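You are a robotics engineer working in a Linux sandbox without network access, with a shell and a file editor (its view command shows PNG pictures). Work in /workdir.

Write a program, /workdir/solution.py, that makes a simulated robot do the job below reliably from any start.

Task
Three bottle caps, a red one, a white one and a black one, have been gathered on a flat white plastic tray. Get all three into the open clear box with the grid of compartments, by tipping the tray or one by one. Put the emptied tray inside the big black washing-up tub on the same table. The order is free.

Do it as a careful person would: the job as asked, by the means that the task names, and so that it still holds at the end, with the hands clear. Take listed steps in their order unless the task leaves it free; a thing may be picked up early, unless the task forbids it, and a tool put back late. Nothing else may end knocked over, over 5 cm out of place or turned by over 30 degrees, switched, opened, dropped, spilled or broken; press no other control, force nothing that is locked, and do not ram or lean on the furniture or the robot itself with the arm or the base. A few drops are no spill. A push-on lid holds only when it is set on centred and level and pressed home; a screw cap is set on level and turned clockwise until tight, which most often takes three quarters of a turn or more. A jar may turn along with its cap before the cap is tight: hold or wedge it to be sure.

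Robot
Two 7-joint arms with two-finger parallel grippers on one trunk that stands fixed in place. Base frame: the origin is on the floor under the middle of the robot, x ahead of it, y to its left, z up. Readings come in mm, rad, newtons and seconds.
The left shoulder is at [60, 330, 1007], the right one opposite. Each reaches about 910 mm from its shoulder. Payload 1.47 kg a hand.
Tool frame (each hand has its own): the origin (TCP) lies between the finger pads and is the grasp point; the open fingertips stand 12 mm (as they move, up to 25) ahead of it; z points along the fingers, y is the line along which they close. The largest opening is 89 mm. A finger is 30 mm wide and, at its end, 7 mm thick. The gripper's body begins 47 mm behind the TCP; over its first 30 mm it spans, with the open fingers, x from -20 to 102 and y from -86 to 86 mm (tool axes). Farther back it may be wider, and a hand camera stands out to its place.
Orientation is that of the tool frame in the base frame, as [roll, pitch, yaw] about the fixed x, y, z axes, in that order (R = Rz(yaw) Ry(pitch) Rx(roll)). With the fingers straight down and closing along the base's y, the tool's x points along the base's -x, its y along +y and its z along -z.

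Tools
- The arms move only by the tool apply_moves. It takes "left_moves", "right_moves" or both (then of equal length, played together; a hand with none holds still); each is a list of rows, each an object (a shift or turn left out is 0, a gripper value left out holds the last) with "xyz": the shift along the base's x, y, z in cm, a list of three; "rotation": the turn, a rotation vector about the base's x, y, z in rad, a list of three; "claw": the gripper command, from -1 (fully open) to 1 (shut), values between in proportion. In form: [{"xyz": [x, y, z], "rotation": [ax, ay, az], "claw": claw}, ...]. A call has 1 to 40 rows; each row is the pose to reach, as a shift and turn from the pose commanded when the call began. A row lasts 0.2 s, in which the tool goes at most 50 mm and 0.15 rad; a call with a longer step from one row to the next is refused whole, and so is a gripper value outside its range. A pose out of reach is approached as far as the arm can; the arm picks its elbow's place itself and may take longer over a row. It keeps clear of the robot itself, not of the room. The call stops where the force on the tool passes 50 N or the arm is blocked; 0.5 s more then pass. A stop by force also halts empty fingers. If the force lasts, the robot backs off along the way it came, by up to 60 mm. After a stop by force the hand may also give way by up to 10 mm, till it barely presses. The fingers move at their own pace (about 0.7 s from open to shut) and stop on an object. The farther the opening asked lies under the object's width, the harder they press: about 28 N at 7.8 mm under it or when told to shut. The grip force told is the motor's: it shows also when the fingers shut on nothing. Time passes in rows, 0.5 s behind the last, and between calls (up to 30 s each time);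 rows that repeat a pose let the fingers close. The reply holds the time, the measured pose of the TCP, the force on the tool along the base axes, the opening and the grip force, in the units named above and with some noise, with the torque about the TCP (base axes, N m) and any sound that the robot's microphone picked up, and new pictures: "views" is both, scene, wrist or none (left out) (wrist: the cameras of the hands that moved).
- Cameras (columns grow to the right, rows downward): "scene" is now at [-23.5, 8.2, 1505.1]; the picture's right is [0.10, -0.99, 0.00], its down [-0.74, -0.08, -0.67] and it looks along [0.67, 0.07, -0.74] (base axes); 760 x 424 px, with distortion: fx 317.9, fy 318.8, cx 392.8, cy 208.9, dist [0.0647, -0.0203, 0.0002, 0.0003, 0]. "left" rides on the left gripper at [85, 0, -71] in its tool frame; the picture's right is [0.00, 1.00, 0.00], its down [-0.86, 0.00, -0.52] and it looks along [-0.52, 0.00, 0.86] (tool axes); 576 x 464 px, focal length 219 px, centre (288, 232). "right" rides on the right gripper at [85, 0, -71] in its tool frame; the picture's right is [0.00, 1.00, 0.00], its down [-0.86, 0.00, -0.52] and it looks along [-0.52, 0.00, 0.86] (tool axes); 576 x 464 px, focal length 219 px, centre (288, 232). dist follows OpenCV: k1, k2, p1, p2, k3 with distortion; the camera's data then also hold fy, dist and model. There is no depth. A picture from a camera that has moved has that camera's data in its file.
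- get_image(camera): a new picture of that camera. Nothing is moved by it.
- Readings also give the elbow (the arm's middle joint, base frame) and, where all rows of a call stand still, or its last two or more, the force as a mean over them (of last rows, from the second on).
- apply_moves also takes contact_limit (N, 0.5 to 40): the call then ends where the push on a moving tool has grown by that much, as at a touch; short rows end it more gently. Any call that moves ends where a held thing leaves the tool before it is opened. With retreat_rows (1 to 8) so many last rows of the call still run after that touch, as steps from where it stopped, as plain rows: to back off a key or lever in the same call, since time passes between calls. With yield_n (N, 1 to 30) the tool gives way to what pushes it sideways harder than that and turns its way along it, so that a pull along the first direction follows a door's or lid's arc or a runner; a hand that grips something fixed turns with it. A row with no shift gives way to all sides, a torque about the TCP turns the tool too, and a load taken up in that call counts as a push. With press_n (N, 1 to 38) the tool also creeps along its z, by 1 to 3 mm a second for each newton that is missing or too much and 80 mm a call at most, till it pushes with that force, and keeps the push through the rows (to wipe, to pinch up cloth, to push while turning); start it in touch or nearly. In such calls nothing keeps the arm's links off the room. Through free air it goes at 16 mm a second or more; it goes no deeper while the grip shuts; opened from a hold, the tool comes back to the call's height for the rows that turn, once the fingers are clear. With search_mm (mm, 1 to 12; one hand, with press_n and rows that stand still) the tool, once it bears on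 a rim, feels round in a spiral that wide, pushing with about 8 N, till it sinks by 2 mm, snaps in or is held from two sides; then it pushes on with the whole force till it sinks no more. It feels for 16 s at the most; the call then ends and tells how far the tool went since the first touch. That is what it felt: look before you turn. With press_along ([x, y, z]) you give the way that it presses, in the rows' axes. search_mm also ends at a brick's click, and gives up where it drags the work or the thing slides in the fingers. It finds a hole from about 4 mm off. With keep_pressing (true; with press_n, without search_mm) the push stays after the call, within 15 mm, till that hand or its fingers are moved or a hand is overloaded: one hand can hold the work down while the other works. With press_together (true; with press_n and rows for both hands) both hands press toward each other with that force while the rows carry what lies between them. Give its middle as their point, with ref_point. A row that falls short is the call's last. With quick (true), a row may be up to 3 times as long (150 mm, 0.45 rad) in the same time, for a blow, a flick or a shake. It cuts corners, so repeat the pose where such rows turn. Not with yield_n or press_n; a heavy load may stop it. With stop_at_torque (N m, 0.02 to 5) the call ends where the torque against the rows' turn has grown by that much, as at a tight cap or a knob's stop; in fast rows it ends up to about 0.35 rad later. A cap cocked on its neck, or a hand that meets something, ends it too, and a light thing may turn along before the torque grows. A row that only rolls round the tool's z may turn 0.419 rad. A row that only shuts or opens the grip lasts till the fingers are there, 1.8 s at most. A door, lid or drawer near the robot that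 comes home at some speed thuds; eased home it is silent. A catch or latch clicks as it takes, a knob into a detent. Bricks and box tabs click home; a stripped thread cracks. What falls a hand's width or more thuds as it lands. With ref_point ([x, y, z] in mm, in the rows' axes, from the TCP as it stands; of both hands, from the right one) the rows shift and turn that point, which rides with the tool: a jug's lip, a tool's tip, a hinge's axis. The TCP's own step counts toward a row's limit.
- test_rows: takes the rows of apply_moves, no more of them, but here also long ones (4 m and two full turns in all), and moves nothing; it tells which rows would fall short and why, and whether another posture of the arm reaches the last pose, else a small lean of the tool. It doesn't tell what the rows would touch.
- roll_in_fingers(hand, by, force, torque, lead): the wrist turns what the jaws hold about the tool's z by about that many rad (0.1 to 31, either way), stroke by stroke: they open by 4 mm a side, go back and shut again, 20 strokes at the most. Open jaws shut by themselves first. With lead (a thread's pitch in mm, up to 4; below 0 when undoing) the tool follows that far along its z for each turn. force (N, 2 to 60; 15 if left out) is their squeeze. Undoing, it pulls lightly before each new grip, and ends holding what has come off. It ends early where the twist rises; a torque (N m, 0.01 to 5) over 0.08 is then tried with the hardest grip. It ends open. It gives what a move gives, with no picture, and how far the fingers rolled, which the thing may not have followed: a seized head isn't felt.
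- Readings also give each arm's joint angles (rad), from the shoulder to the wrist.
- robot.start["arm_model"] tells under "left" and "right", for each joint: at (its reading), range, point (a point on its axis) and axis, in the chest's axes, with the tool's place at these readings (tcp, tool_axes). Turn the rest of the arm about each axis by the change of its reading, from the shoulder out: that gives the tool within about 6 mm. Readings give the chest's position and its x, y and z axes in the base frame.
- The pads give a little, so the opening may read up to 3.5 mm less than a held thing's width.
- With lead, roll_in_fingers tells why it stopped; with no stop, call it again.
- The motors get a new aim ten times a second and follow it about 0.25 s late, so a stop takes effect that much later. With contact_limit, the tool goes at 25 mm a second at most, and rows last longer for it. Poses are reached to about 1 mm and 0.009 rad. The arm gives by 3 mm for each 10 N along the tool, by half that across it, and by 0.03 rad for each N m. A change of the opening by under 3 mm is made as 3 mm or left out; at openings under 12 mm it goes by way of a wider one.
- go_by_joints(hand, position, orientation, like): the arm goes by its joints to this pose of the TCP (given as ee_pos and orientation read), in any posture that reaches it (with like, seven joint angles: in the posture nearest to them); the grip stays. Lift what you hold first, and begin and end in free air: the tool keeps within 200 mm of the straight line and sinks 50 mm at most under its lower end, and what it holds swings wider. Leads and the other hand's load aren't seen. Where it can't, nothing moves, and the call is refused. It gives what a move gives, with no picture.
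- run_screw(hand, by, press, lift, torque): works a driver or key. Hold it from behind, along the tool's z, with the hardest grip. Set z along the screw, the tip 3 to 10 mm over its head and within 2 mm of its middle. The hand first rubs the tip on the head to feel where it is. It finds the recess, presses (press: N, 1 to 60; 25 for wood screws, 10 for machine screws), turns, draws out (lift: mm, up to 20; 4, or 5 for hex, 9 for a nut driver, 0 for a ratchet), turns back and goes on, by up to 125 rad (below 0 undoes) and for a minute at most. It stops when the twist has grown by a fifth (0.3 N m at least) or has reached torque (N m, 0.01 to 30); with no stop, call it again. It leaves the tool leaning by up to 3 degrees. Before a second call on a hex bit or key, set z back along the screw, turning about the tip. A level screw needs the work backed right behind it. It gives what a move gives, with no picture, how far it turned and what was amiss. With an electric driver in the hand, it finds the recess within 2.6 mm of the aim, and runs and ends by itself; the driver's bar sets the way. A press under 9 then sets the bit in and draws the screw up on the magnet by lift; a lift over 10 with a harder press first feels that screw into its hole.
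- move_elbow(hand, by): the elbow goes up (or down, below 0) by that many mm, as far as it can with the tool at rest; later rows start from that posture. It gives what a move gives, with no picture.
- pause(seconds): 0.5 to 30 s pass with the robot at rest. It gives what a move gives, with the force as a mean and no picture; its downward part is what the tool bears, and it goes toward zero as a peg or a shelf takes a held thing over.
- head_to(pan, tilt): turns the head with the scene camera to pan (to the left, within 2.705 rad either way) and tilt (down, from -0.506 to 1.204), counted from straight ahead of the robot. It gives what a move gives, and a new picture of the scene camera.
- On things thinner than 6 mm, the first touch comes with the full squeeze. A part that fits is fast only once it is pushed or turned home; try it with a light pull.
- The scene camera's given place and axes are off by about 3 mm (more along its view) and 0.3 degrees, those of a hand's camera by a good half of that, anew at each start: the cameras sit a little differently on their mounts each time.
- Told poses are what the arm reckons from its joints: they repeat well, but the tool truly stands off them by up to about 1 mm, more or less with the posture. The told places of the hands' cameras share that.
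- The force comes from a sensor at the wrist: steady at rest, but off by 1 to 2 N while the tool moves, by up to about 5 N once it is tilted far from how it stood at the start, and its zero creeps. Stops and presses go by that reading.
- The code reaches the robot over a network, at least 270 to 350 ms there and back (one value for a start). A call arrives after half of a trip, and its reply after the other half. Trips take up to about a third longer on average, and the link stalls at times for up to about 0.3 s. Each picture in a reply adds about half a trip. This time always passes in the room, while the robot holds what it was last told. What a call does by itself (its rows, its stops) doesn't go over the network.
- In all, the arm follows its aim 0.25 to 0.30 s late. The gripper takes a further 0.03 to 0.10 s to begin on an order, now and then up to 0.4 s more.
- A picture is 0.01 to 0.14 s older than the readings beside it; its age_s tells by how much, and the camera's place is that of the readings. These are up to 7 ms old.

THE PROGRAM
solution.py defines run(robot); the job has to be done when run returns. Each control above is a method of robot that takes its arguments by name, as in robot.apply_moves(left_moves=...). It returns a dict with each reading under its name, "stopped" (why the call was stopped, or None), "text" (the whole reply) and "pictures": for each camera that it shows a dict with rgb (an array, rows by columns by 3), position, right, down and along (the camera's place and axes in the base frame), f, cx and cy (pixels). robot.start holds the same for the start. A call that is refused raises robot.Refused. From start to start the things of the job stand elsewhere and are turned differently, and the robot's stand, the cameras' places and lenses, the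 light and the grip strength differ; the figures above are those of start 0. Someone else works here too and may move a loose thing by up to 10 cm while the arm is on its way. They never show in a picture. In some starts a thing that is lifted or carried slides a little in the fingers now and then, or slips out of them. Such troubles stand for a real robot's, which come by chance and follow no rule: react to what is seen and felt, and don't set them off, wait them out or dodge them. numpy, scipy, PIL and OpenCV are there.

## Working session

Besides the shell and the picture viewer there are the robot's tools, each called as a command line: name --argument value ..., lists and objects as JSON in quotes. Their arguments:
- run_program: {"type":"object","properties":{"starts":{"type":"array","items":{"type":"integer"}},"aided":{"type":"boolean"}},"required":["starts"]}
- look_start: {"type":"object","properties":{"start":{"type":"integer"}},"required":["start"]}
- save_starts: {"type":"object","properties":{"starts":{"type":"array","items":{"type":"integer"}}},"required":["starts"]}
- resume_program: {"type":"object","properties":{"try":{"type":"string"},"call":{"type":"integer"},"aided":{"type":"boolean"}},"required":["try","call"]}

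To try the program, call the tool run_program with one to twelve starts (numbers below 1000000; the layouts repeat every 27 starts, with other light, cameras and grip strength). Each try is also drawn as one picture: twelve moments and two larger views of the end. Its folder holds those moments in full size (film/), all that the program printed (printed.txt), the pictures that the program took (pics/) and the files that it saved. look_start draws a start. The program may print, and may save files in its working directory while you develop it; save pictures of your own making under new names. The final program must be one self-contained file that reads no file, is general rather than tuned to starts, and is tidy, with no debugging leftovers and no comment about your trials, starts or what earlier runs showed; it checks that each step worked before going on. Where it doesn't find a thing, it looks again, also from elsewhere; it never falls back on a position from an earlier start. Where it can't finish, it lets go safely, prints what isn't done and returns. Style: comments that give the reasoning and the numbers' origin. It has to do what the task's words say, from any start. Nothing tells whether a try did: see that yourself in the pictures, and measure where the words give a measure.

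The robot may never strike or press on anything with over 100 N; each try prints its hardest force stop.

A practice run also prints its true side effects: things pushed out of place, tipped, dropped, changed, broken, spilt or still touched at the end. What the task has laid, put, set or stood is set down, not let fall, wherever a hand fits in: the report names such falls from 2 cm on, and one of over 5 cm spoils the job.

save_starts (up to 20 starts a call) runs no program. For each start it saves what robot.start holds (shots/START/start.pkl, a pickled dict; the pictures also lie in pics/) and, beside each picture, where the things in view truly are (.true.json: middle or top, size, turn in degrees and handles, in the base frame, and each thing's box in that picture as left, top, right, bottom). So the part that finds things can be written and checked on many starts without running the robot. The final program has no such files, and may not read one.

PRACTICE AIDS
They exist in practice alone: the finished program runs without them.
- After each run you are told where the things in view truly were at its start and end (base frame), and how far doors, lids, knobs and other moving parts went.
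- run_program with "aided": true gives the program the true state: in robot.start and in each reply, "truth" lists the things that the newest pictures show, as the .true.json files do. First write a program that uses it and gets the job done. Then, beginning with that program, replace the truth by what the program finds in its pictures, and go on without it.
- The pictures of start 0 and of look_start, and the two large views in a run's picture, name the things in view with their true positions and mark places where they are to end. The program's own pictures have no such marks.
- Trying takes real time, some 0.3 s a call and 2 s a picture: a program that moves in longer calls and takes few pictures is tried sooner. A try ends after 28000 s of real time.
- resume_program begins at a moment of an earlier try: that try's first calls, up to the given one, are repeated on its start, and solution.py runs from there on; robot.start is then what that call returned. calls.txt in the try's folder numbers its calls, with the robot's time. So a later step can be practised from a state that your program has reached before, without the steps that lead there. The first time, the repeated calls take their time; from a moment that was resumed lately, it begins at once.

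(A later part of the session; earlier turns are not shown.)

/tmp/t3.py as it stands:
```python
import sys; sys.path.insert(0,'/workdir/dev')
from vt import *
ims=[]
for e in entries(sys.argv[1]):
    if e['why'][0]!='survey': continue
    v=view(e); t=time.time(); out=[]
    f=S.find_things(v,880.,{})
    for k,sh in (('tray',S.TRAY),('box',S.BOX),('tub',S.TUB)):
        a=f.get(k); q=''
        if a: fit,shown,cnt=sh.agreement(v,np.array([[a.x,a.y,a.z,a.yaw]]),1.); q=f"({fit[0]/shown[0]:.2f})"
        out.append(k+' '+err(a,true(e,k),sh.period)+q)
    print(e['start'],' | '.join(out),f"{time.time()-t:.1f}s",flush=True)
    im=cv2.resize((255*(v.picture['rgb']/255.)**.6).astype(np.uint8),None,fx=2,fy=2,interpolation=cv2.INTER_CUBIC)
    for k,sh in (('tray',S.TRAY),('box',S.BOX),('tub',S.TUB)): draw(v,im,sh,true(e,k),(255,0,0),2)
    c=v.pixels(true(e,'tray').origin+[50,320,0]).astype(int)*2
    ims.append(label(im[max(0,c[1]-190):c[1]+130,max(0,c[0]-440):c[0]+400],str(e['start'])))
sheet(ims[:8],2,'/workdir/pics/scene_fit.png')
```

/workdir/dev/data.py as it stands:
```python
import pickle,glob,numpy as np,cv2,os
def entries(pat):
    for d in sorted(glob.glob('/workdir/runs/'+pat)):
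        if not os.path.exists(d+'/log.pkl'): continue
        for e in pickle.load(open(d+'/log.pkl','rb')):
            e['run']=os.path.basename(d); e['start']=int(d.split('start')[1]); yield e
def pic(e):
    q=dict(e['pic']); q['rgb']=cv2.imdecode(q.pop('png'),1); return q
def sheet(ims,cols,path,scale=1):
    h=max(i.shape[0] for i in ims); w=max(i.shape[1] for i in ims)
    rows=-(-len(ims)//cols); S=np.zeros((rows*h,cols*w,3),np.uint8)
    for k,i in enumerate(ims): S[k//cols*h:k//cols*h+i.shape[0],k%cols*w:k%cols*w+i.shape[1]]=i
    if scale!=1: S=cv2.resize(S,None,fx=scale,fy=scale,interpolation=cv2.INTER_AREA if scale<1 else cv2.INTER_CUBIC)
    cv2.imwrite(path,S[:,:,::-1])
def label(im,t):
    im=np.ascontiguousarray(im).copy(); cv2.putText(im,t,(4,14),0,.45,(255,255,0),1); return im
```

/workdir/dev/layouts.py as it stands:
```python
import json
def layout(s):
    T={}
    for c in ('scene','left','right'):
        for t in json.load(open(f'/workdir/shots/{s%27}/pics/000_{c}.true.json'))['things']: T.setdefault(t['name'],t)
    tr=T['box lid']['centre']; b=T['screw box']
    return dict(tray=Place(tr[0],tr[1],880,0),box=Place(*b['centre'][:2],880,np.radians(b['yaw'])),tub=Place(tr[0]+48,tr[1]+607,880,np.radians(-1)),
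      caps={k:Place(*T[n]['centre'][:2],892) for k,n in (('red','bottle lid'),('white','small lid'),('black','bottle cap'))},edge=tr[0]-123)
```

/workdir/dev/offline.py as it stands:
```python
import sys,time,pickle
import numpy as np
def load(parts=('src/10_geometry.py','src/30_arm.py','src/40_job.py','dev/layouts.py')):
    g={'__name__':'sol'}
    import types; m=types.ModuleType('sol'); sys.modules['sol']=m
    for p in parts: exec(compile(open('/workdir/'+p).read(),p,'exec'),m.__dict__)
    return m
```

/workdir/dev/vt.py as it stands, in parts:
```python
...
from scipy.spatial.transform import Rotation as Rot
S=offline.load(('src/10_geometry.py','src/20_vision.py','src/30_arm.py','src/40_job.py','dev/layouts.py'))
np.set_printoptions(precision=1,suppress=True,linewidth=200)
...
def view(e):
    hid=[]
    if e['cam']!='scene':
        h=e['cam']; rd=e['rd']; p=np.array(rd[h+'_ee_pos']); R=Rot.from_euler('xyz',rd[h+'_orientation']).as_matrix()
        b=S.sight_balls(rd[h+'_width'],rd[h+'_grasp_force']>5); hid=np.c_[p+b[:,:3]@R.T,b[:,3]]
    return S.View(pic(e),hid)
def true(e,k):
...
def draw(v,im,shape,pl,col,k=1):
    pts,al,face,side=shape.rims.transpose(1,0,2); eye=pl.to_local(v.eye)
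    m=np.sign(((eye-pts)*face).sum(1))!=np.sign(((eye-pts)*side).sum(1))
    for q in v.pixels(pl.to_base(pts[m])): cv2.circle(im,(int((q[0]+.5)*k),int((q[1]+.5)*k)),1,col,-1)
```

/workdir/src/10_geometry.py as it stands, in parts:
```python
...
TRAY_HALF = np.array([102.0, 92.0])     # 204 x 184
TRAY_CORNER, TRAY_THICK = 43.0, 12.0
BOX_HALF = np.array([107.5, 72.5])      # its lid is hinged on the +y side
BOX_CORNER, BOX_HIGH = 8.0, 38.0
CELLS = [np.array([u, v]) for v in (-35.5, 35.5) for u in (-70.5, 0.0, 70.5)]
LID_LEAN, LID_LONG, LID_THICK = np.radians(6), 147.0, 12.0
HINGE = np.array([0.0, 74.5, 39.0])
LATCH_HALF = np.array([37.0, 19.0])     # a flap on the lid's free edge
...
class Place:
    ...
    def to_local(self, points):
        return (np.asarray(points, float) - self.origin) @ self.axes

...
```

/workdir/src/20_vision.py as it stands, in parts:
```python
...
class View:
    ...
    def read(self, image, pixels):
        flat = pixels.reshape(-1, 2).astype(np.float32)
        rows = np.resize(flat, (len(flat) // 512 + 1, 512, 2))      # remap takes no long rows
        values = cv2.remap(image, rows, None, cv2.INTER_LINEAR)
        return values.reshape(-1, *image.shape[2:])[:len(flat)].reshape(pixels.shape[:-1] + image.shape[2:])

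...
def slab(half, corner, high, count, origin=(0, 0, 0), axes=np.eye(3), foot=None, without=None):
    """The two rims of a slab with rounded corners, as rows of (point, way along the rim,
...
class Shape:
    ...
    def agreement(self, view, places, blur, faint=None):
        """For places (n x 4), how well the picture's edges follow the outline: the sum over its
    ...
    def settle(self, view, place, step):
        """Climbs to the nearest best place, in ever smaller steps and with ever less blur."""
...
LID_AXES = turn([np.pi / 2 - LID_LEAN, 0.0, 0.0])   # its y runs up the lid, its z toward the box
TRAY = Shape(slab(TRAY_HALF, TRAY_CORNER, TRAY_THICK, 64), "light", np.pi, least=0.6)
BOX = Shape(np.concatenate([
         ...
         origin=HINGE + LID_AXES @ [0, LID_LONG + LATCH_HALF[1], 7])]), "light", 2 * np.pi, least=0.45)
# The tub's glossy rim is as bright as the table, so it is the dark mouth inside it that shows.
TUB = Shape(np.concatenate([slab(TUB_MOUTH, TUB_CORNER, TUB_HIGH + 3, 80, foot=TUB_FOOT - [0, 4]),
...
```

```bash
cd /workdir && cp /tmp/20_vision_log.py src/20_vision.py; grep -h "fingers<take_cap\|fingers<take_tray" runs/011_*/log.txt | awk '{print $2, $(NF-4), $(NF-3)}' | sort | uniq -c | sort -k3 -n | head -70; cat runs/011_start1/log.txt | cut -c1-220 | head -130
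```

```text
      1 fingers<take_cap<move_cap 0.0 23.1
      1 fingers<take_tray<move_tray 11.9 20.8
      1 fingers<take_tray<move_tray 11.9 28.0
      1 fingers<take_tray<move_tray 12.0 23.9
      1 fingers<take_tray<move_tray 12.0 27.6
      1 fingers<take_tray<move_tray 12.0 27.9
      2 fingers<take_tray<move_tray 12.0 27.7
      1 fingers<take_tray<move_tray 12.1 27.7
      1 fingers<take_cap<move_cap 30.9 20.8
      1 fingers<take_cap<move_cap 31.2 16.2
      1 fingers<take_cap<move_cap 31.2 19.0
      1 fingers<take_cap<move_cap 31.3 16.7
      1 fingers<take_cap<move_cap 31.3 21.6
      1 fingers<take_cap<move_cap 31.5 21.8
      1 fingers<take_cap<move_cap 31.6 18.6
      1 fingers<take_cap<move_cap 31.6 20.3
      1 fingers<take_cap<move_cap 31.6 21.6
      1 fingers<take_cap<move_cap 35.6 0.1
      1 fingers<take_cap<move_cap 40.4 16.5
      1 fingers<take_cap<move_cap 40.4 16.6
      1 fingers<take_cap<move_cap 41.2 17.0
      1 fingers<take_cap<move_cap 41.3 16.2
      1 fingers<take_cap<move_cap 41.5 20.4
      1 fingers<take_cap<move_cap 41.6 18.6
      1 fingers<take_cap<move_cap 41.6 21.9
      1 fingers<take_cap<move_cap 41.6 22.3
      1 fingers<take_cap<move_cap 44.9 20.3
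      1 fingers<take_cap<move_cap 45.1 20.8
      1 fingers<take_cap<move_cap 45.2 16.5
      1 fingers<take_cap<move_cap 45.5 21.3
      1 fingers<take_cap<move_cap 45.6 18.4
      1 fingers<take_cap<move_cap 45.6 21.4
      1 fingers<take_cap<move_cap 45.6 21.6
      1 fingers<take_cap<move_cap 45.6 22.0
      1 fingers<take_cap<move_cap 64.0 0.0
1 park 3.9 l [289.7, 489.5, 1229.5] [-0.3, -0.5, -0.2, 1.7, -0.1, 1.9, 0.1] 88.8 0.0 [0.0, 0.0, 0.3]  
2 park 7.8 r [289.7, -490.3, 1230.1] [-0.3, -0.5, -0.2, 1.7, -0.1, 1.9, 0.1] 88.8 0.1 [0.3, 0.2, 0.0]  
3 survey 9.3 r [289.8, -490.2, 1230.0] [-0.3, -0.5, -0.2, 1.7, -0.1, 1.9, 0.1] 88.8 0.0 [0.2, 0.2, -0.1]  
3 picture scene survey
5 move<travel<look_down_at 13.4 r [525.3, -219.1, 1057.5] [-0.0, -0.2, 0.2, 2.1, -0.0, 1.0, 0.2] 88.8 0.1 [0.2, -0.3, 0.4]  
6 picture right look_down_at<look_at_tray
7 fingers<travel<take_cap 17.5 r [525.0, -220.0, 1057.0] [-0.0, -0.2, 0.2, 2.1, -0.0, 1.0, 0.2] 68.0 0.1 [-0.2, -0.1, -0.1]  
9 move<travel<take_cap 19.9 r [539.6, -283.2, 978.7] [-0.1, 0.0, 0.2, 2.0, -0.0, 1.1, -0.0] 68.0 0.1 [0.0, 0.0, 0.4]  
10 picture right take_cap<move_cap
11 move<take_cap<move_cap 22.1 r [540.1, -282.5, 946.2] [-0.1, 0.1, 0.2, 2.0, -0.0, 1.1, -0.0] 68.0 0.1 [0.0, 0.0, 0.3]  
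12 feel<feel_table<take_cap 27.2 r [540.1, -282.8, 911.1] [-0.1, 0.1, 0.2, 2.1, -0.0, 1.0, -0.0] 68.0 0.4 [0.3, -0.4, 0.6] stopped in row 21 (right hand): the force on the tool changed by as much as was asked; the comman
13 move<take_cap<move_cap 28.7 r [539.8, -283.4, 921.4] [-0.1, 0.1, 0.2, 2.1, -0.0, 1.0, -0.0] 68.0 0.1 [0.1, 0.1, -0.2]  
14 fingers<take_cap<move_cap 30.8 r [539.9, -283.4, 921.2] [-0.1, 0.1, 0.2, 2.1, -0.0, 1.0, -0.0] 45.2 16.5 [0.2, 0.1, -0.1]  
15 move<take_cap<move_cap 32.9 r [539.9, -282.6, 979.2] [-0.0, 0.0, 0.2, 2.0, -0.0, 1.1, -0.0] 45.2 16.1 [-0.2, 0.2, 0.0]  
17 move<travel<put_cap 36.0 r [542.7, -215.9, 989.8] [0.0, 0.1, 0.2, 1.9, -0.0, 1.2, -0.1] 45.2 16.6 [-0.2, -0.3, 0.1]  
18 move<travel<put_cap 38.6 r [603.6, -32.8, 975.5] [0.3, 0.5, 0.3, 1.3, -0.2, 1.3, -0.3] 44.9 15.4 [0.0, 0.1, 0.1]  
19 picture right put_cap<move_cap
20 move<put_cap<move_cap 40.5 r [603.6, -34.5, 974.3] [0.3, 0.5, 0.3, 1.3, -0.2, 1.3, -0.3] 44.9 15.5 [0.1, -0.3, 0.2]  
21 feel<put_cap<move_cap 44.7 r [604.0, -33.1, 934.1] [0.3, 0.6, 0.3, 1.4, -0.2, 1.2, -0.3] 44.9 15.4 [-0.1, -0.1, 0.5] stopped in row 16 (right hand): the force on the tool changed by as much as was asked; the commanded
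22 move<put_cap<move_cap 46.0 r [604.0, -33.2, 936.3] [0.3, 0.6, 0.3, 1.4, -0.2, 1.2, -0.3] 44.9 15.3 [0.0, -0.1, 0.3]  
23 fingers<put_cap<move_cap 47.5 r [603.9, -33.2, 936.1] [0.3, 0.6, 0.3, 1.4, -0.2, 1.2, -0.3] 50.1 0.1 [0.1, 0.2, 0.4]  
24 move<put_cap<move_cap 49.5 r [603.7, -33.5, 975.8] [0.3, 0.5, 0.3, 1.3, -0.2, 1.3, -0.3] 50.1 0.0 [0.2, 0.2, 0.1]  
25 picture right put_cap<move_cap
27 move<travel<take_cap 54.5 r [553.8, -192.3, 978.7] [0.1, 0.1, 0.2, 1.9, -0.0, 1.1, 0.0] 50.1 0.2 [0.0, 0.0, 0.3]  
28 fingers<travel<take_cap 56.0 r [553.9, -191.7, 978.7] [0.1, 0.1, 0.2, 1.9, -0.0, 1.1, 0.0] 64.0 0.0 [0.1, -0.1, 0.3]  
29 picture right take_cap<move_cap
30 move<take_cap<move_cap 58.3 r [554.9, -193.2, 947.3] [0.1, 0.1, 0.2, 2.0, -0.0, 1.0, 0.0] 64.0 0.0 [0.2, -0.2, 0.2]  
31 move<take_cap<move_cap 60.8 r [554.8, -192.0, 920.8] [0.1, 0.1, 0.2, 2.0, -0.0, 0.9, 0.0] 64.0 0.1 [0.1, 0.0, 0.1]  
32 fingers<take_cap<move_cap 63.0 r [554.8, -192.0, 921.3] [0.1, 0.1, 0.2, 2.0, -0.0, 0.9, 0.0] 40.4 16.5 [0.3, -0.2, 0.1]  
33 move<take_cap<move_cap 64.9 r [554.7, -192.7, 979.8] [0.1, 0.1, 0.2, 1.9, -0.0, 1.1, 0.0] 40.4 16.9 [0.2, -0.2, -0.1]  
35 move<travel<put_cap 67.6 r [571.0, -159.3, 984.1] [0.1, 0.2, 0.2, 1.8, -0.0, 1.1, -0.0] 40.4 17.1 [0.1, 0.0, -0.2]  
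36 move<travel<put_cap 70.3 r [647.2, 20.0, 975.5] [0.4, 0.8, 0.3, 0.9, -0.2, 1.4, -0.3] 40.4 17.1 [0.0, 0.1, 0.0]  
37 picture right put_cap<move_cap
38 move<put_cap<move_cap 72.2 r [647.2, 19.1, 974.7] [0.4, 0.8, 0.3, 0.9, -0.2, 1.4, -0.3] 40.4 17.1 [0.0, 0.1, 0.0]  
39 feel<put_cap<move_cap 76.4 r [646.9, 19.7, 934.7] [0.4, 0.8, 0.3, 1.0, -0.2, 1.3, -0.3] 40.4 16.0 [-0.3, -0.6, 0.6] stopped in row 16 (right hand): the force on the tool changed by as much as was asked; the commanded 
40 move<put_cap<move_cap 77.7 r [646.7, 19.6, 936.7] [0.4, 0.8, 0.3, 1.0, -0.2, 1.3, -0.3] 40.4 16.6 [0.0, 0.1, 0.1]  
41 fingers<put_cap<move_cap 79.2 r [646.8, 19.5, 936.7] [0.3, 0.8, 0.3, 1.0, -0.2, 1.3, -0.3] 46.0 0.1 [0.2, -0.2, 0.3]  
42 move<put_cap<move_cap 81.2 r [646.9, 18.8, 974.7] [0.4, 0.8, 0.3, 0.9, -0.2, 1.4, -0.3] 45.6 0.0 [0.0, -0.1, 0.0]  
43 picture right put_cap<move_cap
45 move<travel<take_cap 85.9 r [641.6, -221.1, 980.6] [0.1, 0.2, 0.1, 1.9, -0.1, 0.7, 0.1] 45.6 0.0 [0.0, -0.1, -0.2]  
46 fingers<travel<take_cap 87.3 r [641.7, -221.2, 980.7] [0.1, 0.2, 0.1, 1.9, -0.1, 0.7, 0.1] 53.6 0.1 [0.2, -0.3, 0.1]  
47 picture right take_cap<move_cap
48 move<take_cap<move_cap 89.6 r [641.7, -220.5, 948.4] [0.1, 0.2, 0.1, 2.0, -0.1, 0.6, 0.1] 53.6 0.0 [0.2, -0.1, 0.1]  
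49 move<take_cap<move_cap 92.0 r [641.9, -221.8, 923.5] [0.1, 0.2, 0.1, 2.0, -0.1, 0.6, 0.1] 53.6 0.1 [0.1, -0.3, 0.2]  
50 fingers<take_cap<move_cap 94.1 r [642.0, -221.8, 923.6] [0.1, 0.2, 0.1, 2.0, -0.1, 0.6, 0.1] 31.2 16.2 [0.1, -0.1, 0.1]  
51 move<take_cap<move_cap 96.0 r [641.5, -220.7, 981.2] [0.1, 0.2, 0.1, 1.9, -0.1, 0.7, 0.1] 31.2 16.7 [0.1, -0.1, -0.1]  
53 move<travel<put_cap 100.2 r [687.2, 69.1, 973.6] [0.3, 0.8, 0.3, 1.0, -0.1, 1.0, -0.3] 31.2 15.7 [0.1, -0.2, 0.1]  
54 picture right put_cap<move_cap
55 move<put_cap<move_cap 102.0 r [687.4, 68.7, 975.0] [0.3, 0.8, 0.3, 1.0, -0.1, 1.0, -0.3] 31.2 15.8 [0.2, -0.5, 0.1]  
56 feel<put_cap<move_cap 105.7 r [688.0, 69.1, 936.4] [0.3, 0.8, 0.3, 1.1, -0.2, 0.9, -0.3] 31.2 16.2 [-0.1, 0.1, -0.1]  
57 fingers<put_cap<move_cap 107.2 r [687.8, 69.2, 936.2] [0.3, 0.8, 0.3, 1.1, -0.2, 0.9, -0.3] 35.6 0.1 [0.0, 0.3, 0.2]  
58 move<put_cap<move_cap 109.2 r [687.2, 68.2, 975.7] [0.3, 0.8, 0.3, 1.0, -0.1, 1.0, -0.3] 35.6 0.0 [0.2, 0.1, -0.1]  
59 picture right put_cap<move_cap
61 move<travel<look_down_at 113.3 r [524.2, -220.1, 1057.9] [0.1, -0.2, 0.2, 2.1, -0.0, 1.0, 0.3] 35.6 0.1 [0.2, 0.0, 0.0]  
62 fingers<travel<look_down_at 115.1 r [524.3, -219.9, 1058.0] [0.1, -0.2, 0.2, 2.1, -0.0, 1.0, 0.3] 88.8 0.0 [0.0, 0.2, 0.1]  
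63 picture right look_down_at<look_at_tray<bring_tray_to_edge
64 fingers<travel<slide_tray 117.2 r [524.3, -219.9, 1058.0] [0.1, -0.2, 0.2, 2.1, -0.0, 1.0, 0.3] 64.0 0.0 [0.2, 0.2, 0.1]  
66 move<travel<slide_tray 120.0 r [738.8, -219.3, 939.9] [0.1, 0.7, 0.1, 1.2, -0.1, 1.1, 0.2] 64.0 0.1 [0.5, -0.3, 0.3]  
67 picture right slide_tray<bring_tray_to_edge<move_tray
68 move<slide_tray<bring_tray_to_edge 122.3 r [738.1, -220.7, 919.1] [0.1, 0.7, 0.1, 1.2, -0.1, 1.1, 0.2] 64.0 0.1 [0.5, -0.2, 0.2]  
69 feel<feel_table<slide_tray 125.5 r [738.2, -220.5, 902.3] [0.1, 0.7, 0.1, 1.2, -0.1, 1.1, 0.2] 64.0 0.1 [-0.1, 0.2, 1.0] stopped in row 12 (right hand): the force on the tool changed by as much as was asked; the comma
70 move<slide_tray<bring_tray_to_edge 126.9 r [738.3, -219.6, 906.1] [0.1, 0.7, 0.1, 1.2, -0.1, 1.1, 0.2] 64.0 0.0 [-0.1, -0.2, -0.1]  
71 move<slide_tray<bring_tray_to_edge 130.3 r [646.8, -220.0, 904.6] [0.1, 0.4, 0.1, 1.8, -0.1, 0.9, 0.3] 64.0 0.1 [0.2, 0.0, 0.1]  
72 move<slide_tray<bring_tray_to_edge 132.2 r [655.3, -220.1, 940.4] [0.1, 0.4, 0.1, 1.7, -0.1, 1.0, 0.3] 64.0 0.1 [0.2, -0.4, -0.4]  
74 move<travel<look_down_at 135.3 r [444.9, -220.3, 1057.6] [0.1, -0.5, 0.2, 2.3, 0.0, 1.0, 0.3] 64.0 0.0 [0.4, 0.3, 0.2]  
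75 fingers<travel<look_down_at 137.0 r [445.2, -220.4, 1057.7] [0.1, -0.5, 0.2, 2.3, 0.0, 1.0, 0.3] 88.8 0.1 [0.2, 0.3, -0.1]  
76 picture right look_down_at<look_at_tray<bring_tray_to_edge
78 move<travel<move_tray 141.2 r [290.3, -489.6, 1230.2] [-0.2, -0.5, -0.2, 1.7, -0.1, 1.9, 0.2] 88.8 0.1 [0.3, 0.2, 0.0]  
79 fingers<travel<take_tray 142.8 l [290.1, 490.4, 1229.9] [-0.3, -0.5, -0.2, 1.7, -0.1, 1.9, 0.1] 60.1 0.0 [-0.3, 0.1, 0.0]  
81 move<travel<take_tray 144.7 l [298.3, 478.1, 1236.5] [-0.3, -0.5, -0.1, 1.7, -0.1, 1.9, 0.2] 60.1 0.1 [0.4, -0.1, 0.4]  
82 move<travel<take_tray 152.6 l [387.2, -195.5, 886.0] [1.1, 0.5, 0.1, 2.3, -2.6, 1.2, 1.3] 60.1 0.1 [-0.8, -1.1, 0.6]  
83 picture scene take_tray<move_tray
84 move<take_tray<move_tray 157.1 l [439.2, -234.3, 886.9] [1.0, 0.6, 0.1, 2.0, -2.6, 1.1, 1.3] 60.1 0.1 [-0.3, -1.1, 0.3]  
85 fingers<take_tray<move_tray 158.8 l [439.6, -234.8, 887.1] [1.0, 0.6, 0.1, 2.0, -2.7, 1.1, 1.3] 12.0 27.7 [-0.1, -1.0, 0.5]  
86 move<take_tray<move_tray 160.7 l [439.1, -235.0, 912.3] [1.0, 0.5, 0.1, 2.0, -2.6, 1.1, 1.3] 12.0 28.0 [-0.3, -0.9, -0.4]  
87 picture scene lay_tray<move_tray
88 picture left lay_tray<move_tray
90 move<travel<lay_tray 165.0 l [465.6, -227.9, 968.0] [1.0, 0.4, 0.1, 2.0, -2.6, 1.0, 1.2] 12.0 27.9 [-0.1, -0.8, -0.7]  
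91 move<travel<lay_tray 168.9 l [652.6, -47.6, 1150.2] [0.6, 0.2, -0.1, 1.7, -1.6, 0.3, 0.6] 12.0 28.2 [0.1, -0.6, -0.6]  
92 move<travel<lay_tray 171.5 l [686.1, 68.1, 1203.5] [0.6, 0.1, -0.1, 1.7, -1.2, 0.6, 0.5] 12.0 28.2 [0.2, 0.1, -0.6]  
93 move<travel<lay_tray 175.1 l [673.2, 363.9, 1201.6] [0.4, 0.0, -0.2, 1.7, -0.8, 0.9, 0.2] 12.0 28.0 [0.7, 0.5, -0.7]  
94 picture left lay_tray<move_tray
95 picture scene lay_tray<move_tray
96 move<lay_tray<move_tray 183.1 l [672.9, 376.5, 1058.8] [0.3, 0.1, -0.3, 2.0, -1.1, 0.6, 0.6] 12.0 28.0 [0.8, 0.5, -1.0]  
97 feel<lay_tray<move_tray 186.2 l [672.7, 382.5, 1045.6] [0.3, 0.1, -0.3, 2.0, -1.1, 0.6, 0.6] 12.0 27.5 [1.0, -0.4, 0.1] stopped in row 11 (left hand): the force on the tool changed by as much as was asked; the command
98 lay_tray<move_tray 189.1 l [683.0, 424.7, 1054.2] [0.2, 0.1, -0.3, 2.0, -1.1, 0.5, 0.5] 88.8 0.0 [0.7, 0.3, -0.3]  
99 lay_tray<move_tray 197.2 l [666.2, 355.4, 922.7] [0.2, 0.3, -0.2, 1.9, -0.6, 0.6, 0.4] 88.8 0.1 [0.9, -0.6, -0.2]  
100 move<lay_tray<move_tray 199.5 l [665.9, 344.7, 950.6] [0.2, 0.3, -0.1, 1.9, -0.5, 0.7, 0.4] 88.8 0.1 [0.3, 0.0, -0.3]  
101 move<lay_tray<move_tray 202.1 l [666.2, 364.8, 1100.7] [0.2, 0.2, -0.1, 1.6, -0.4, 1.1, 0.1] 88.8 0.0 [0.6, 0.5, -0.4]  
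103 move<travel<look_down_at 204.4 l [597.8, 381.4, 1089.0] [0.1, -0.0, -0.2, 1.8, 0.0, 1.1, -0.0] 88.8 0.0 [-0.2, 0.1, -0.1]  
104 picture left look_down_at<move_tray
106 move<travel 208.6 l [289.8, 490.1, 1229.6] [-0.1, -0.5, -0.3, 1.7, -0.1, 1.9, 0.2] 88.8 0.0 [0.0, -0.4, 0.3]  
```

```bash
cd /workdir && cat > /tmp/u7.py <<'EOF'
import sys; sys.path.insert(0,'/workdir/dev')
from vt import *
ims=[]
for e in entries('011_*'):
    if e['why'][0]=='put_cap' and e['rd']['right_grasp_force']>5 and e['start'] in (14,7,26,2):
        v=view(e); im=(255*(v.picture['rgb']/255.)**.8).astype(np.uint8); im[v.open<.5]//=2
        im=np.ascontiguousarray(im); draw(v,im,S.BOX,true(e,'box'),(255,0,0))
        ims.append(label(im,f"{e['start']} {e['n']}"))
sheet(ims[:12],3,'/workdir/pics/over.png')
EOF
python3 /tmp/u7.py
```

```text
(no output)
```

View /workdir/pics/over.png

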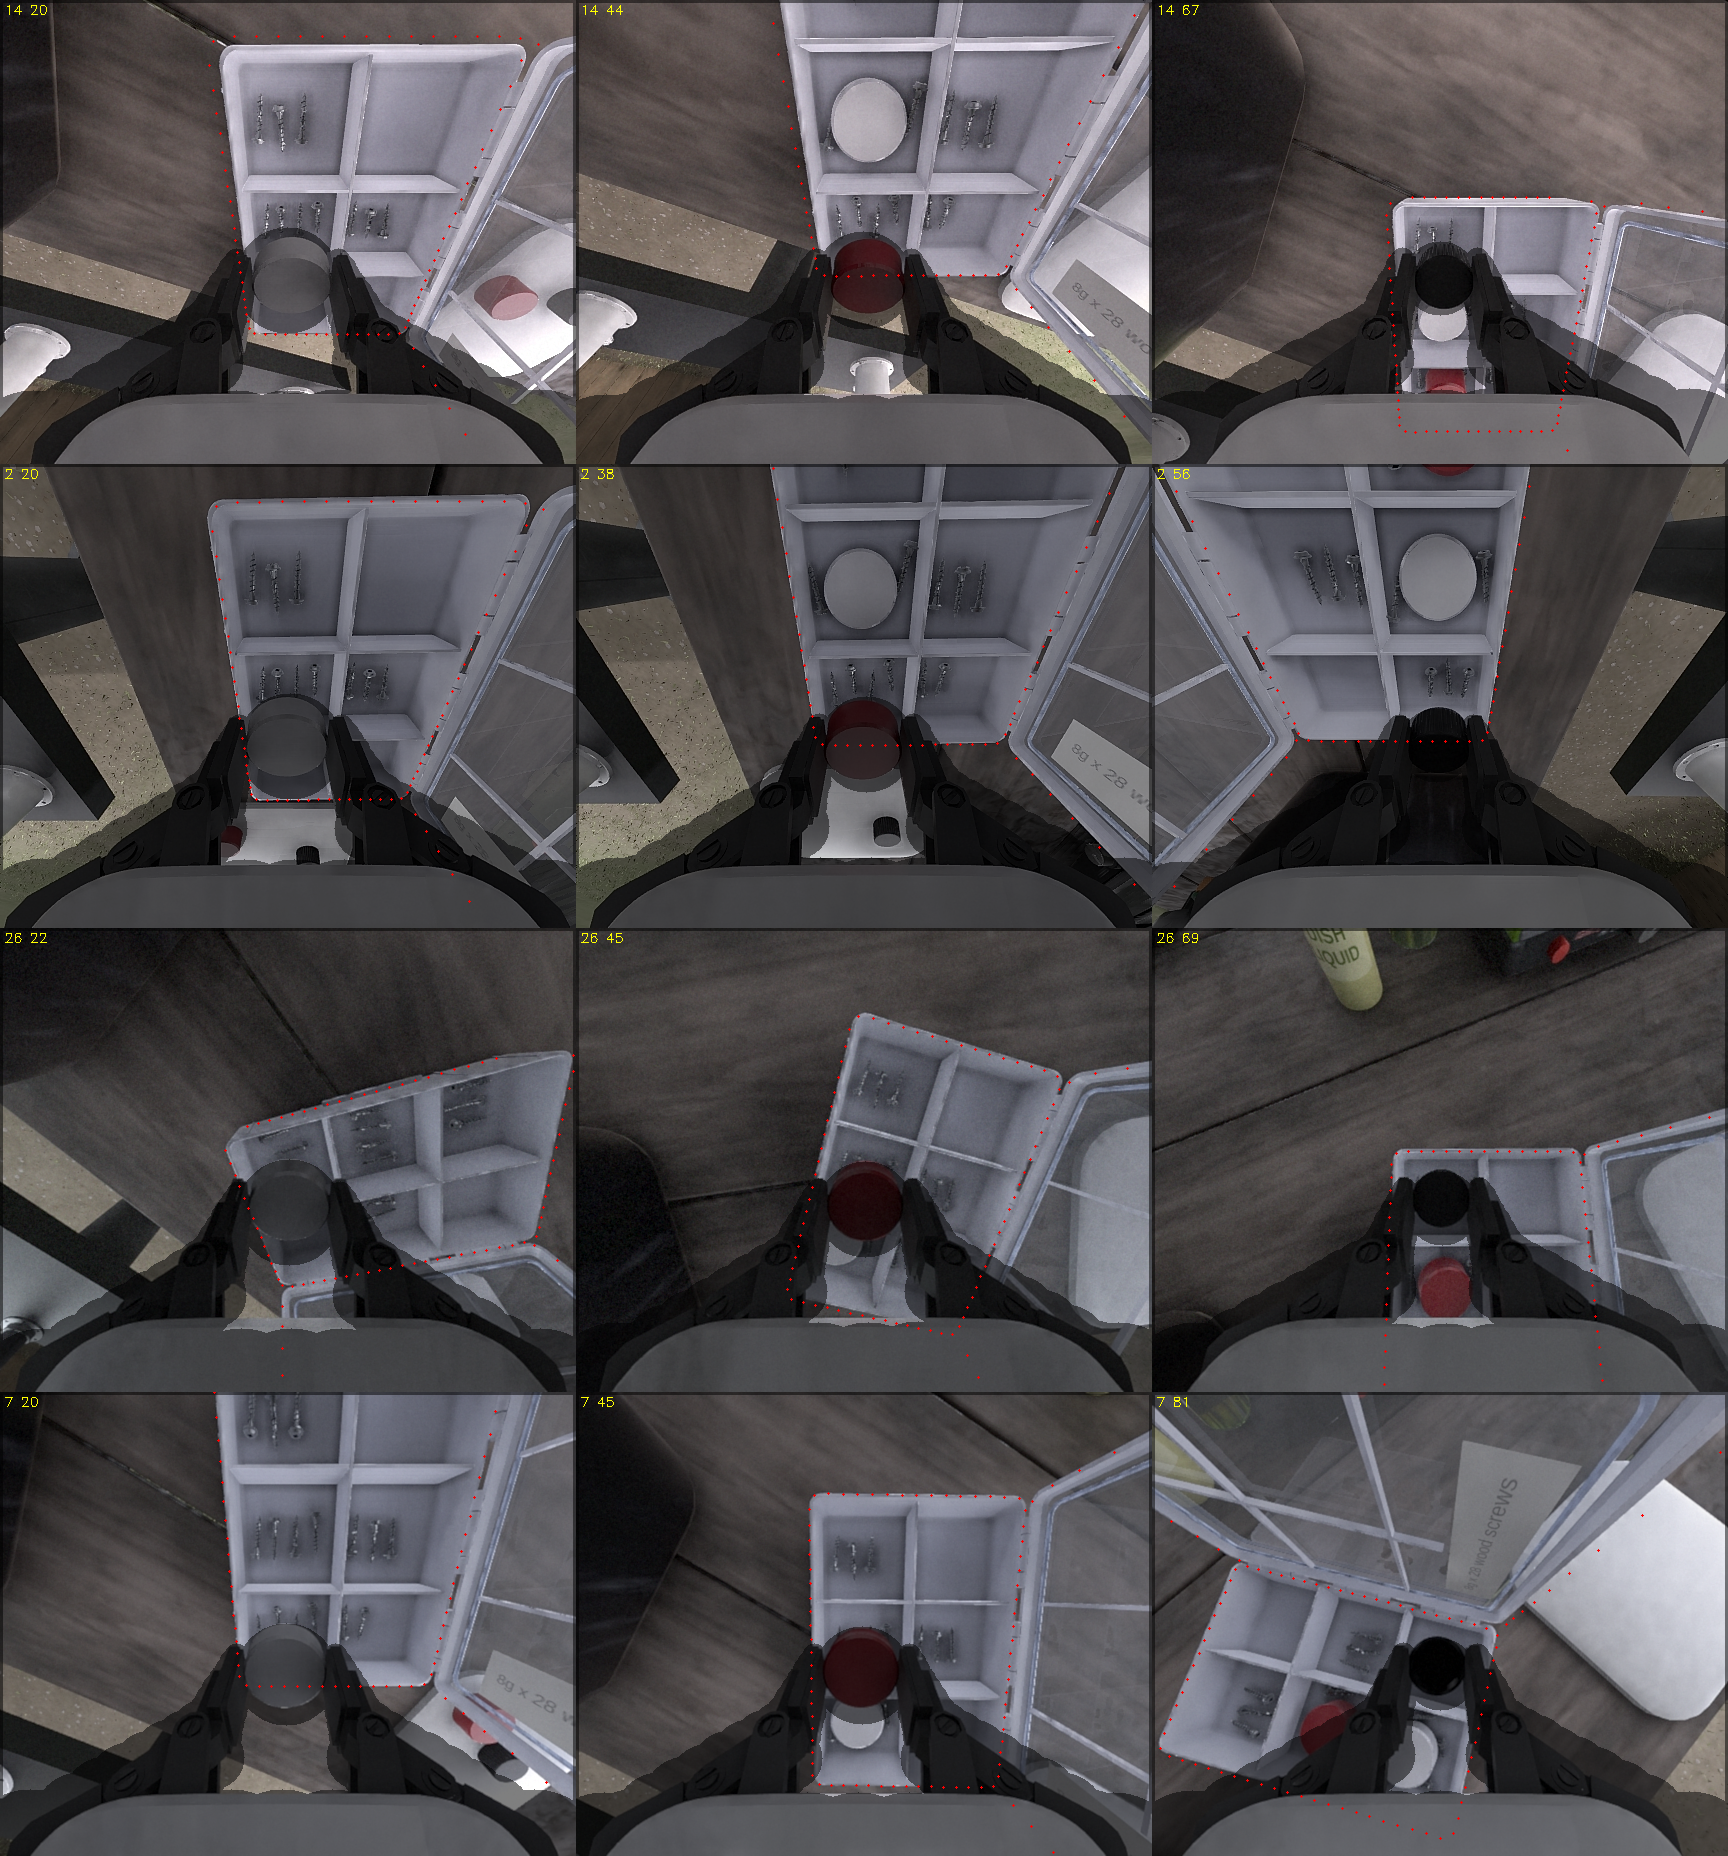

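```bash
cd /workdir && python3 - <<'EOF'
s=open('src/20_vision.py').read()
a=s.index("TRAY = Shape("); b=s.index("# The tub's glossy")
s=s[:a]+'''TRAY = Shape(slab(TRAY_HALF + 1.7, TRAY_CORNER - 2.5, TRAY_THICK, 64), "light", np.pi, least=0.6)
BOX = Shape(np.concatenate([
    slab(BOX_HALF, BOX_CORNER, BOX_HIGH, 72, foot=BOX_HALF - [2, 1], without=[0, 1, 0]),
    slab([BOX_HALF[0], LID_LONG / 2], BOX_CORNER, LID_THICK, 48, axes=LID_AXES, without=[0, -1, 0],
         origin=HINGE + LID_AXES @ [0, LID_LONG / 2, -LID_THICK]),
    slab(LATCH_HALF, 2, 2, 16, axes=LID_AXES, without=[0, -1, 0],
         origin=HINGE + LID_AXES @ [0, LID_LONG + LATCH_HALF[1], 7])]), "light", 2 * np.pi, least=0.45)
# From near by, the partitions show as well. A compartment is a slab's top rim turned inside out.
BOX_NEAR = replace(BOX, rims=np.concatenate([BOX.rims] + [
    slab([CELL_HALF] * 2, 2, CELL_HIGH, 16, origin=[*cell, 0])[:16] * [[1], [-1], [1], [-1]] for cell in CELLS]))
'''+s[b:]
open('src/20_vision.py','w').write(s)
s=open('src/10_geometry.py').read()
s=s.replace("LID_LEAN, LID_LONG","CELL_HALF, CELL_HIGH = 34.0, 36.0\nLID_LEAN, LID_LONG",1)
open('src/10_geometry.py','w').write(s)
EOF
cat > /tmp/u8.py <<'EOF'
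import sys; sys.path.insert(0,'/workdir/dev')
from vt import *
def arr(p): return np.array([p.x,p.y,p.z,p.yaw])
E=[e for e in entries('011_*') if e['why'][0]=='put_cap']
V=[view(e) for e in E]
def mk(q):
    return S.Shape(np.concatenate([S.slab(q[0:2],8,38,72,foot=q[0:2]-[2,1],without=[0,1,0])]+[S.slab(q[2:4],2,q[4],16,origin=[u*q[5],v*q[6]+q[7],0])[:16]*[[1],[-1],[1],[-1]] for u in(-1,0,1) for v in(-1,1)]),'light',7)
q=np.array([107.5,72.5,34,34,36,70.5,35.5,0])
P=[mk(q).settle(v,arr(true(e,'box')),3) for e,v in zip(E,V)]
def tot(q):
    sh=mk(q); return np.mean([(lambda a:a[0][0]/a[1][0])(sh.agreement(v,p[None],2.,0.4)) for e,v,p in zip(E,V,P)])
for rnd in range(3):
    best=tot(q)
    for st in (2,1,.5):
        for _ in range(2):
          for i in range(len(q)):
            for d in(-st,st):
                r=q.copy(); r[i]+=d; t=tot(r)
                if t>best: best,q=t,r
    sh=mk(q); P=[sh.settle(v,p,2) for p,v in zip(P,V)]
    D=np.array([np.r_[true(e,'box').to_local(p[:3])[:2],np.degrees(p[3]-true(e,'box').yaw)] for p,e in zip(P,E)]); print(rnd,round(best,3),q,D.mean(0),D.std(0),np.abs(D).max(0))
EOF
python3 /tmp/u8.py & python3 /tmp/t3.py '01[12]_*' > /tmp/t3.txt; wait; cat /tmp/t3.txt
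```

```text
0 0.739 [107.5  72.5  33.5  33.5  35.   70.   35.   -0.5] [-0.1  0.9 -0. ] [1.8 1.8 0.3] [4.4 4.6 0.7]
1 0.741 [107.5  72.5  33.5  33.5  35.   70.   35.   -0.5] [-0.1  0.9 -0. ] [1.8 1.8 0.3] [4.4 4.6 0.7]
2 0.74 [107.5  72.5  33.5  33.5  35.   70.   35.   -0.5] [-0.1  0.9 -0. ] [1.8 1.8 0.3] [4.4 4.6 0.7]
1 tray   2.1  -0.1   0.2(0.99) | box  -0.8  -0.1  -0.3(0.79) | tub  -3.1  -1.5   0.9(0.79) 13.2s
11 tray   0.0  -0.4  -0.2(0.96) | box  -0.4   2.4   0.2(0.60) | tub  -1.5   9.9   0.1(0.90) 9.1s
14 tray   7.2   0.1   0.0(0.93) | box   9.0   0.6  -0.5(0.83) | tub   6.1   1.4   1.8(0.93) 10.6s
2 tray  -7.6   5.2   0.2(0.94) | box  -6.5   4.0   1.0(0.87) | tub -11.8   3.5   0.2(0.89) 10.9s
22 tray  -2.9  -1.5   0.0(0.98) | box  -0.5  -3.0   0.1(0.85) | tub  -1.4   3.1  -0.3(0.89) 8.6s
26 tray   2.4  -4.4   0.3(0.99) | box   4.9  -3.4   0.3(0.86) | tub   3.1   1.4   1.8(0.93) 7.8s
4 tray   7.0  -7.2  -0.9(0.97) | box   6.2  -7.0  -0.1(0.73) | tub   6.2  -5.2   0.1(0.80) 9.8s
7 tray   4.6  -3.4   0.0(0.88) | box   4.8  -4.6   0.2(0.78) | tub  -0.2  -7.0   0.3(0.87) 9.6s
27 tray   8.9  -4.1   0.2(0.98) | box   9.0  -0.5   0.7(0.84) | tub   1.8   3.1   0.3(0.88) 10.3s
30 tray   1.0  -0.4  -0.7(0.99) | box   7.2   0.0   0.1(0.85) | tub   5.1   1.6  -0.1(0.87) 8.9s
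32 tray  -6.4   3.8   0.2(0.99) | box  -5.2   3.1   0.4(0.80) | tub  -6.4   4.2   0.2(0.86) 9.8s
33 tray   9.9 -10.4   0.0(0.98) | box   9.8  -5.0  -0.3(0.88) | tub   7.2  -2.8   1.4(0.93) 7.3s
35 tray  -5.4  -1.4   0.2(0.98) | box  -5.9  -3.0  -0.1(0.93) | tub -10.2  -6.5   1.1(0.82) 7.3s
36 tray  -4.1   7.5   0.1(0.98) | box  -3.1   7.5   0.6(0.79) | tub  -3.4   9.5  -0.5(0.83) 7.8s
37 tray   3.5   1.8   0.3(0.89) | box   8.5   2.9  -0.3(0.88) | tub   7.6   6.4  -0.1(0.90) 7.4s
39 tray  -2.6  -3.1   0.2(0.99) | box   0.2  -3.5  -0.2(0.87) | tub  -2.2   0.0  -0.1(0.92) 7.8s
40 tray  -7.8  12.8   0.3(0.98) | box  -7.5   9.9  -0.4(0.81) | tub  -6.6  11.0  -0.5(0.92) 7.5s
42 tray   5.4   3.1   0.3(0.92) | box   5.9   4.5  -0.4(0.82) | tub   2.4   4.4   2.0(0.91) 9.5s
43 tray   3.8   5.9   0.3(0.98) | box   4.6   6.2   0.3(0.92) | tub   3.0   9.0   0.2(0.91) 10.5s
44 tray   2.5  -0.5   0.1(0.98) | box   4.4   0.5   0.5(0.80) | tub   2.9   3.8   0.8(0.91) 9.6s
```

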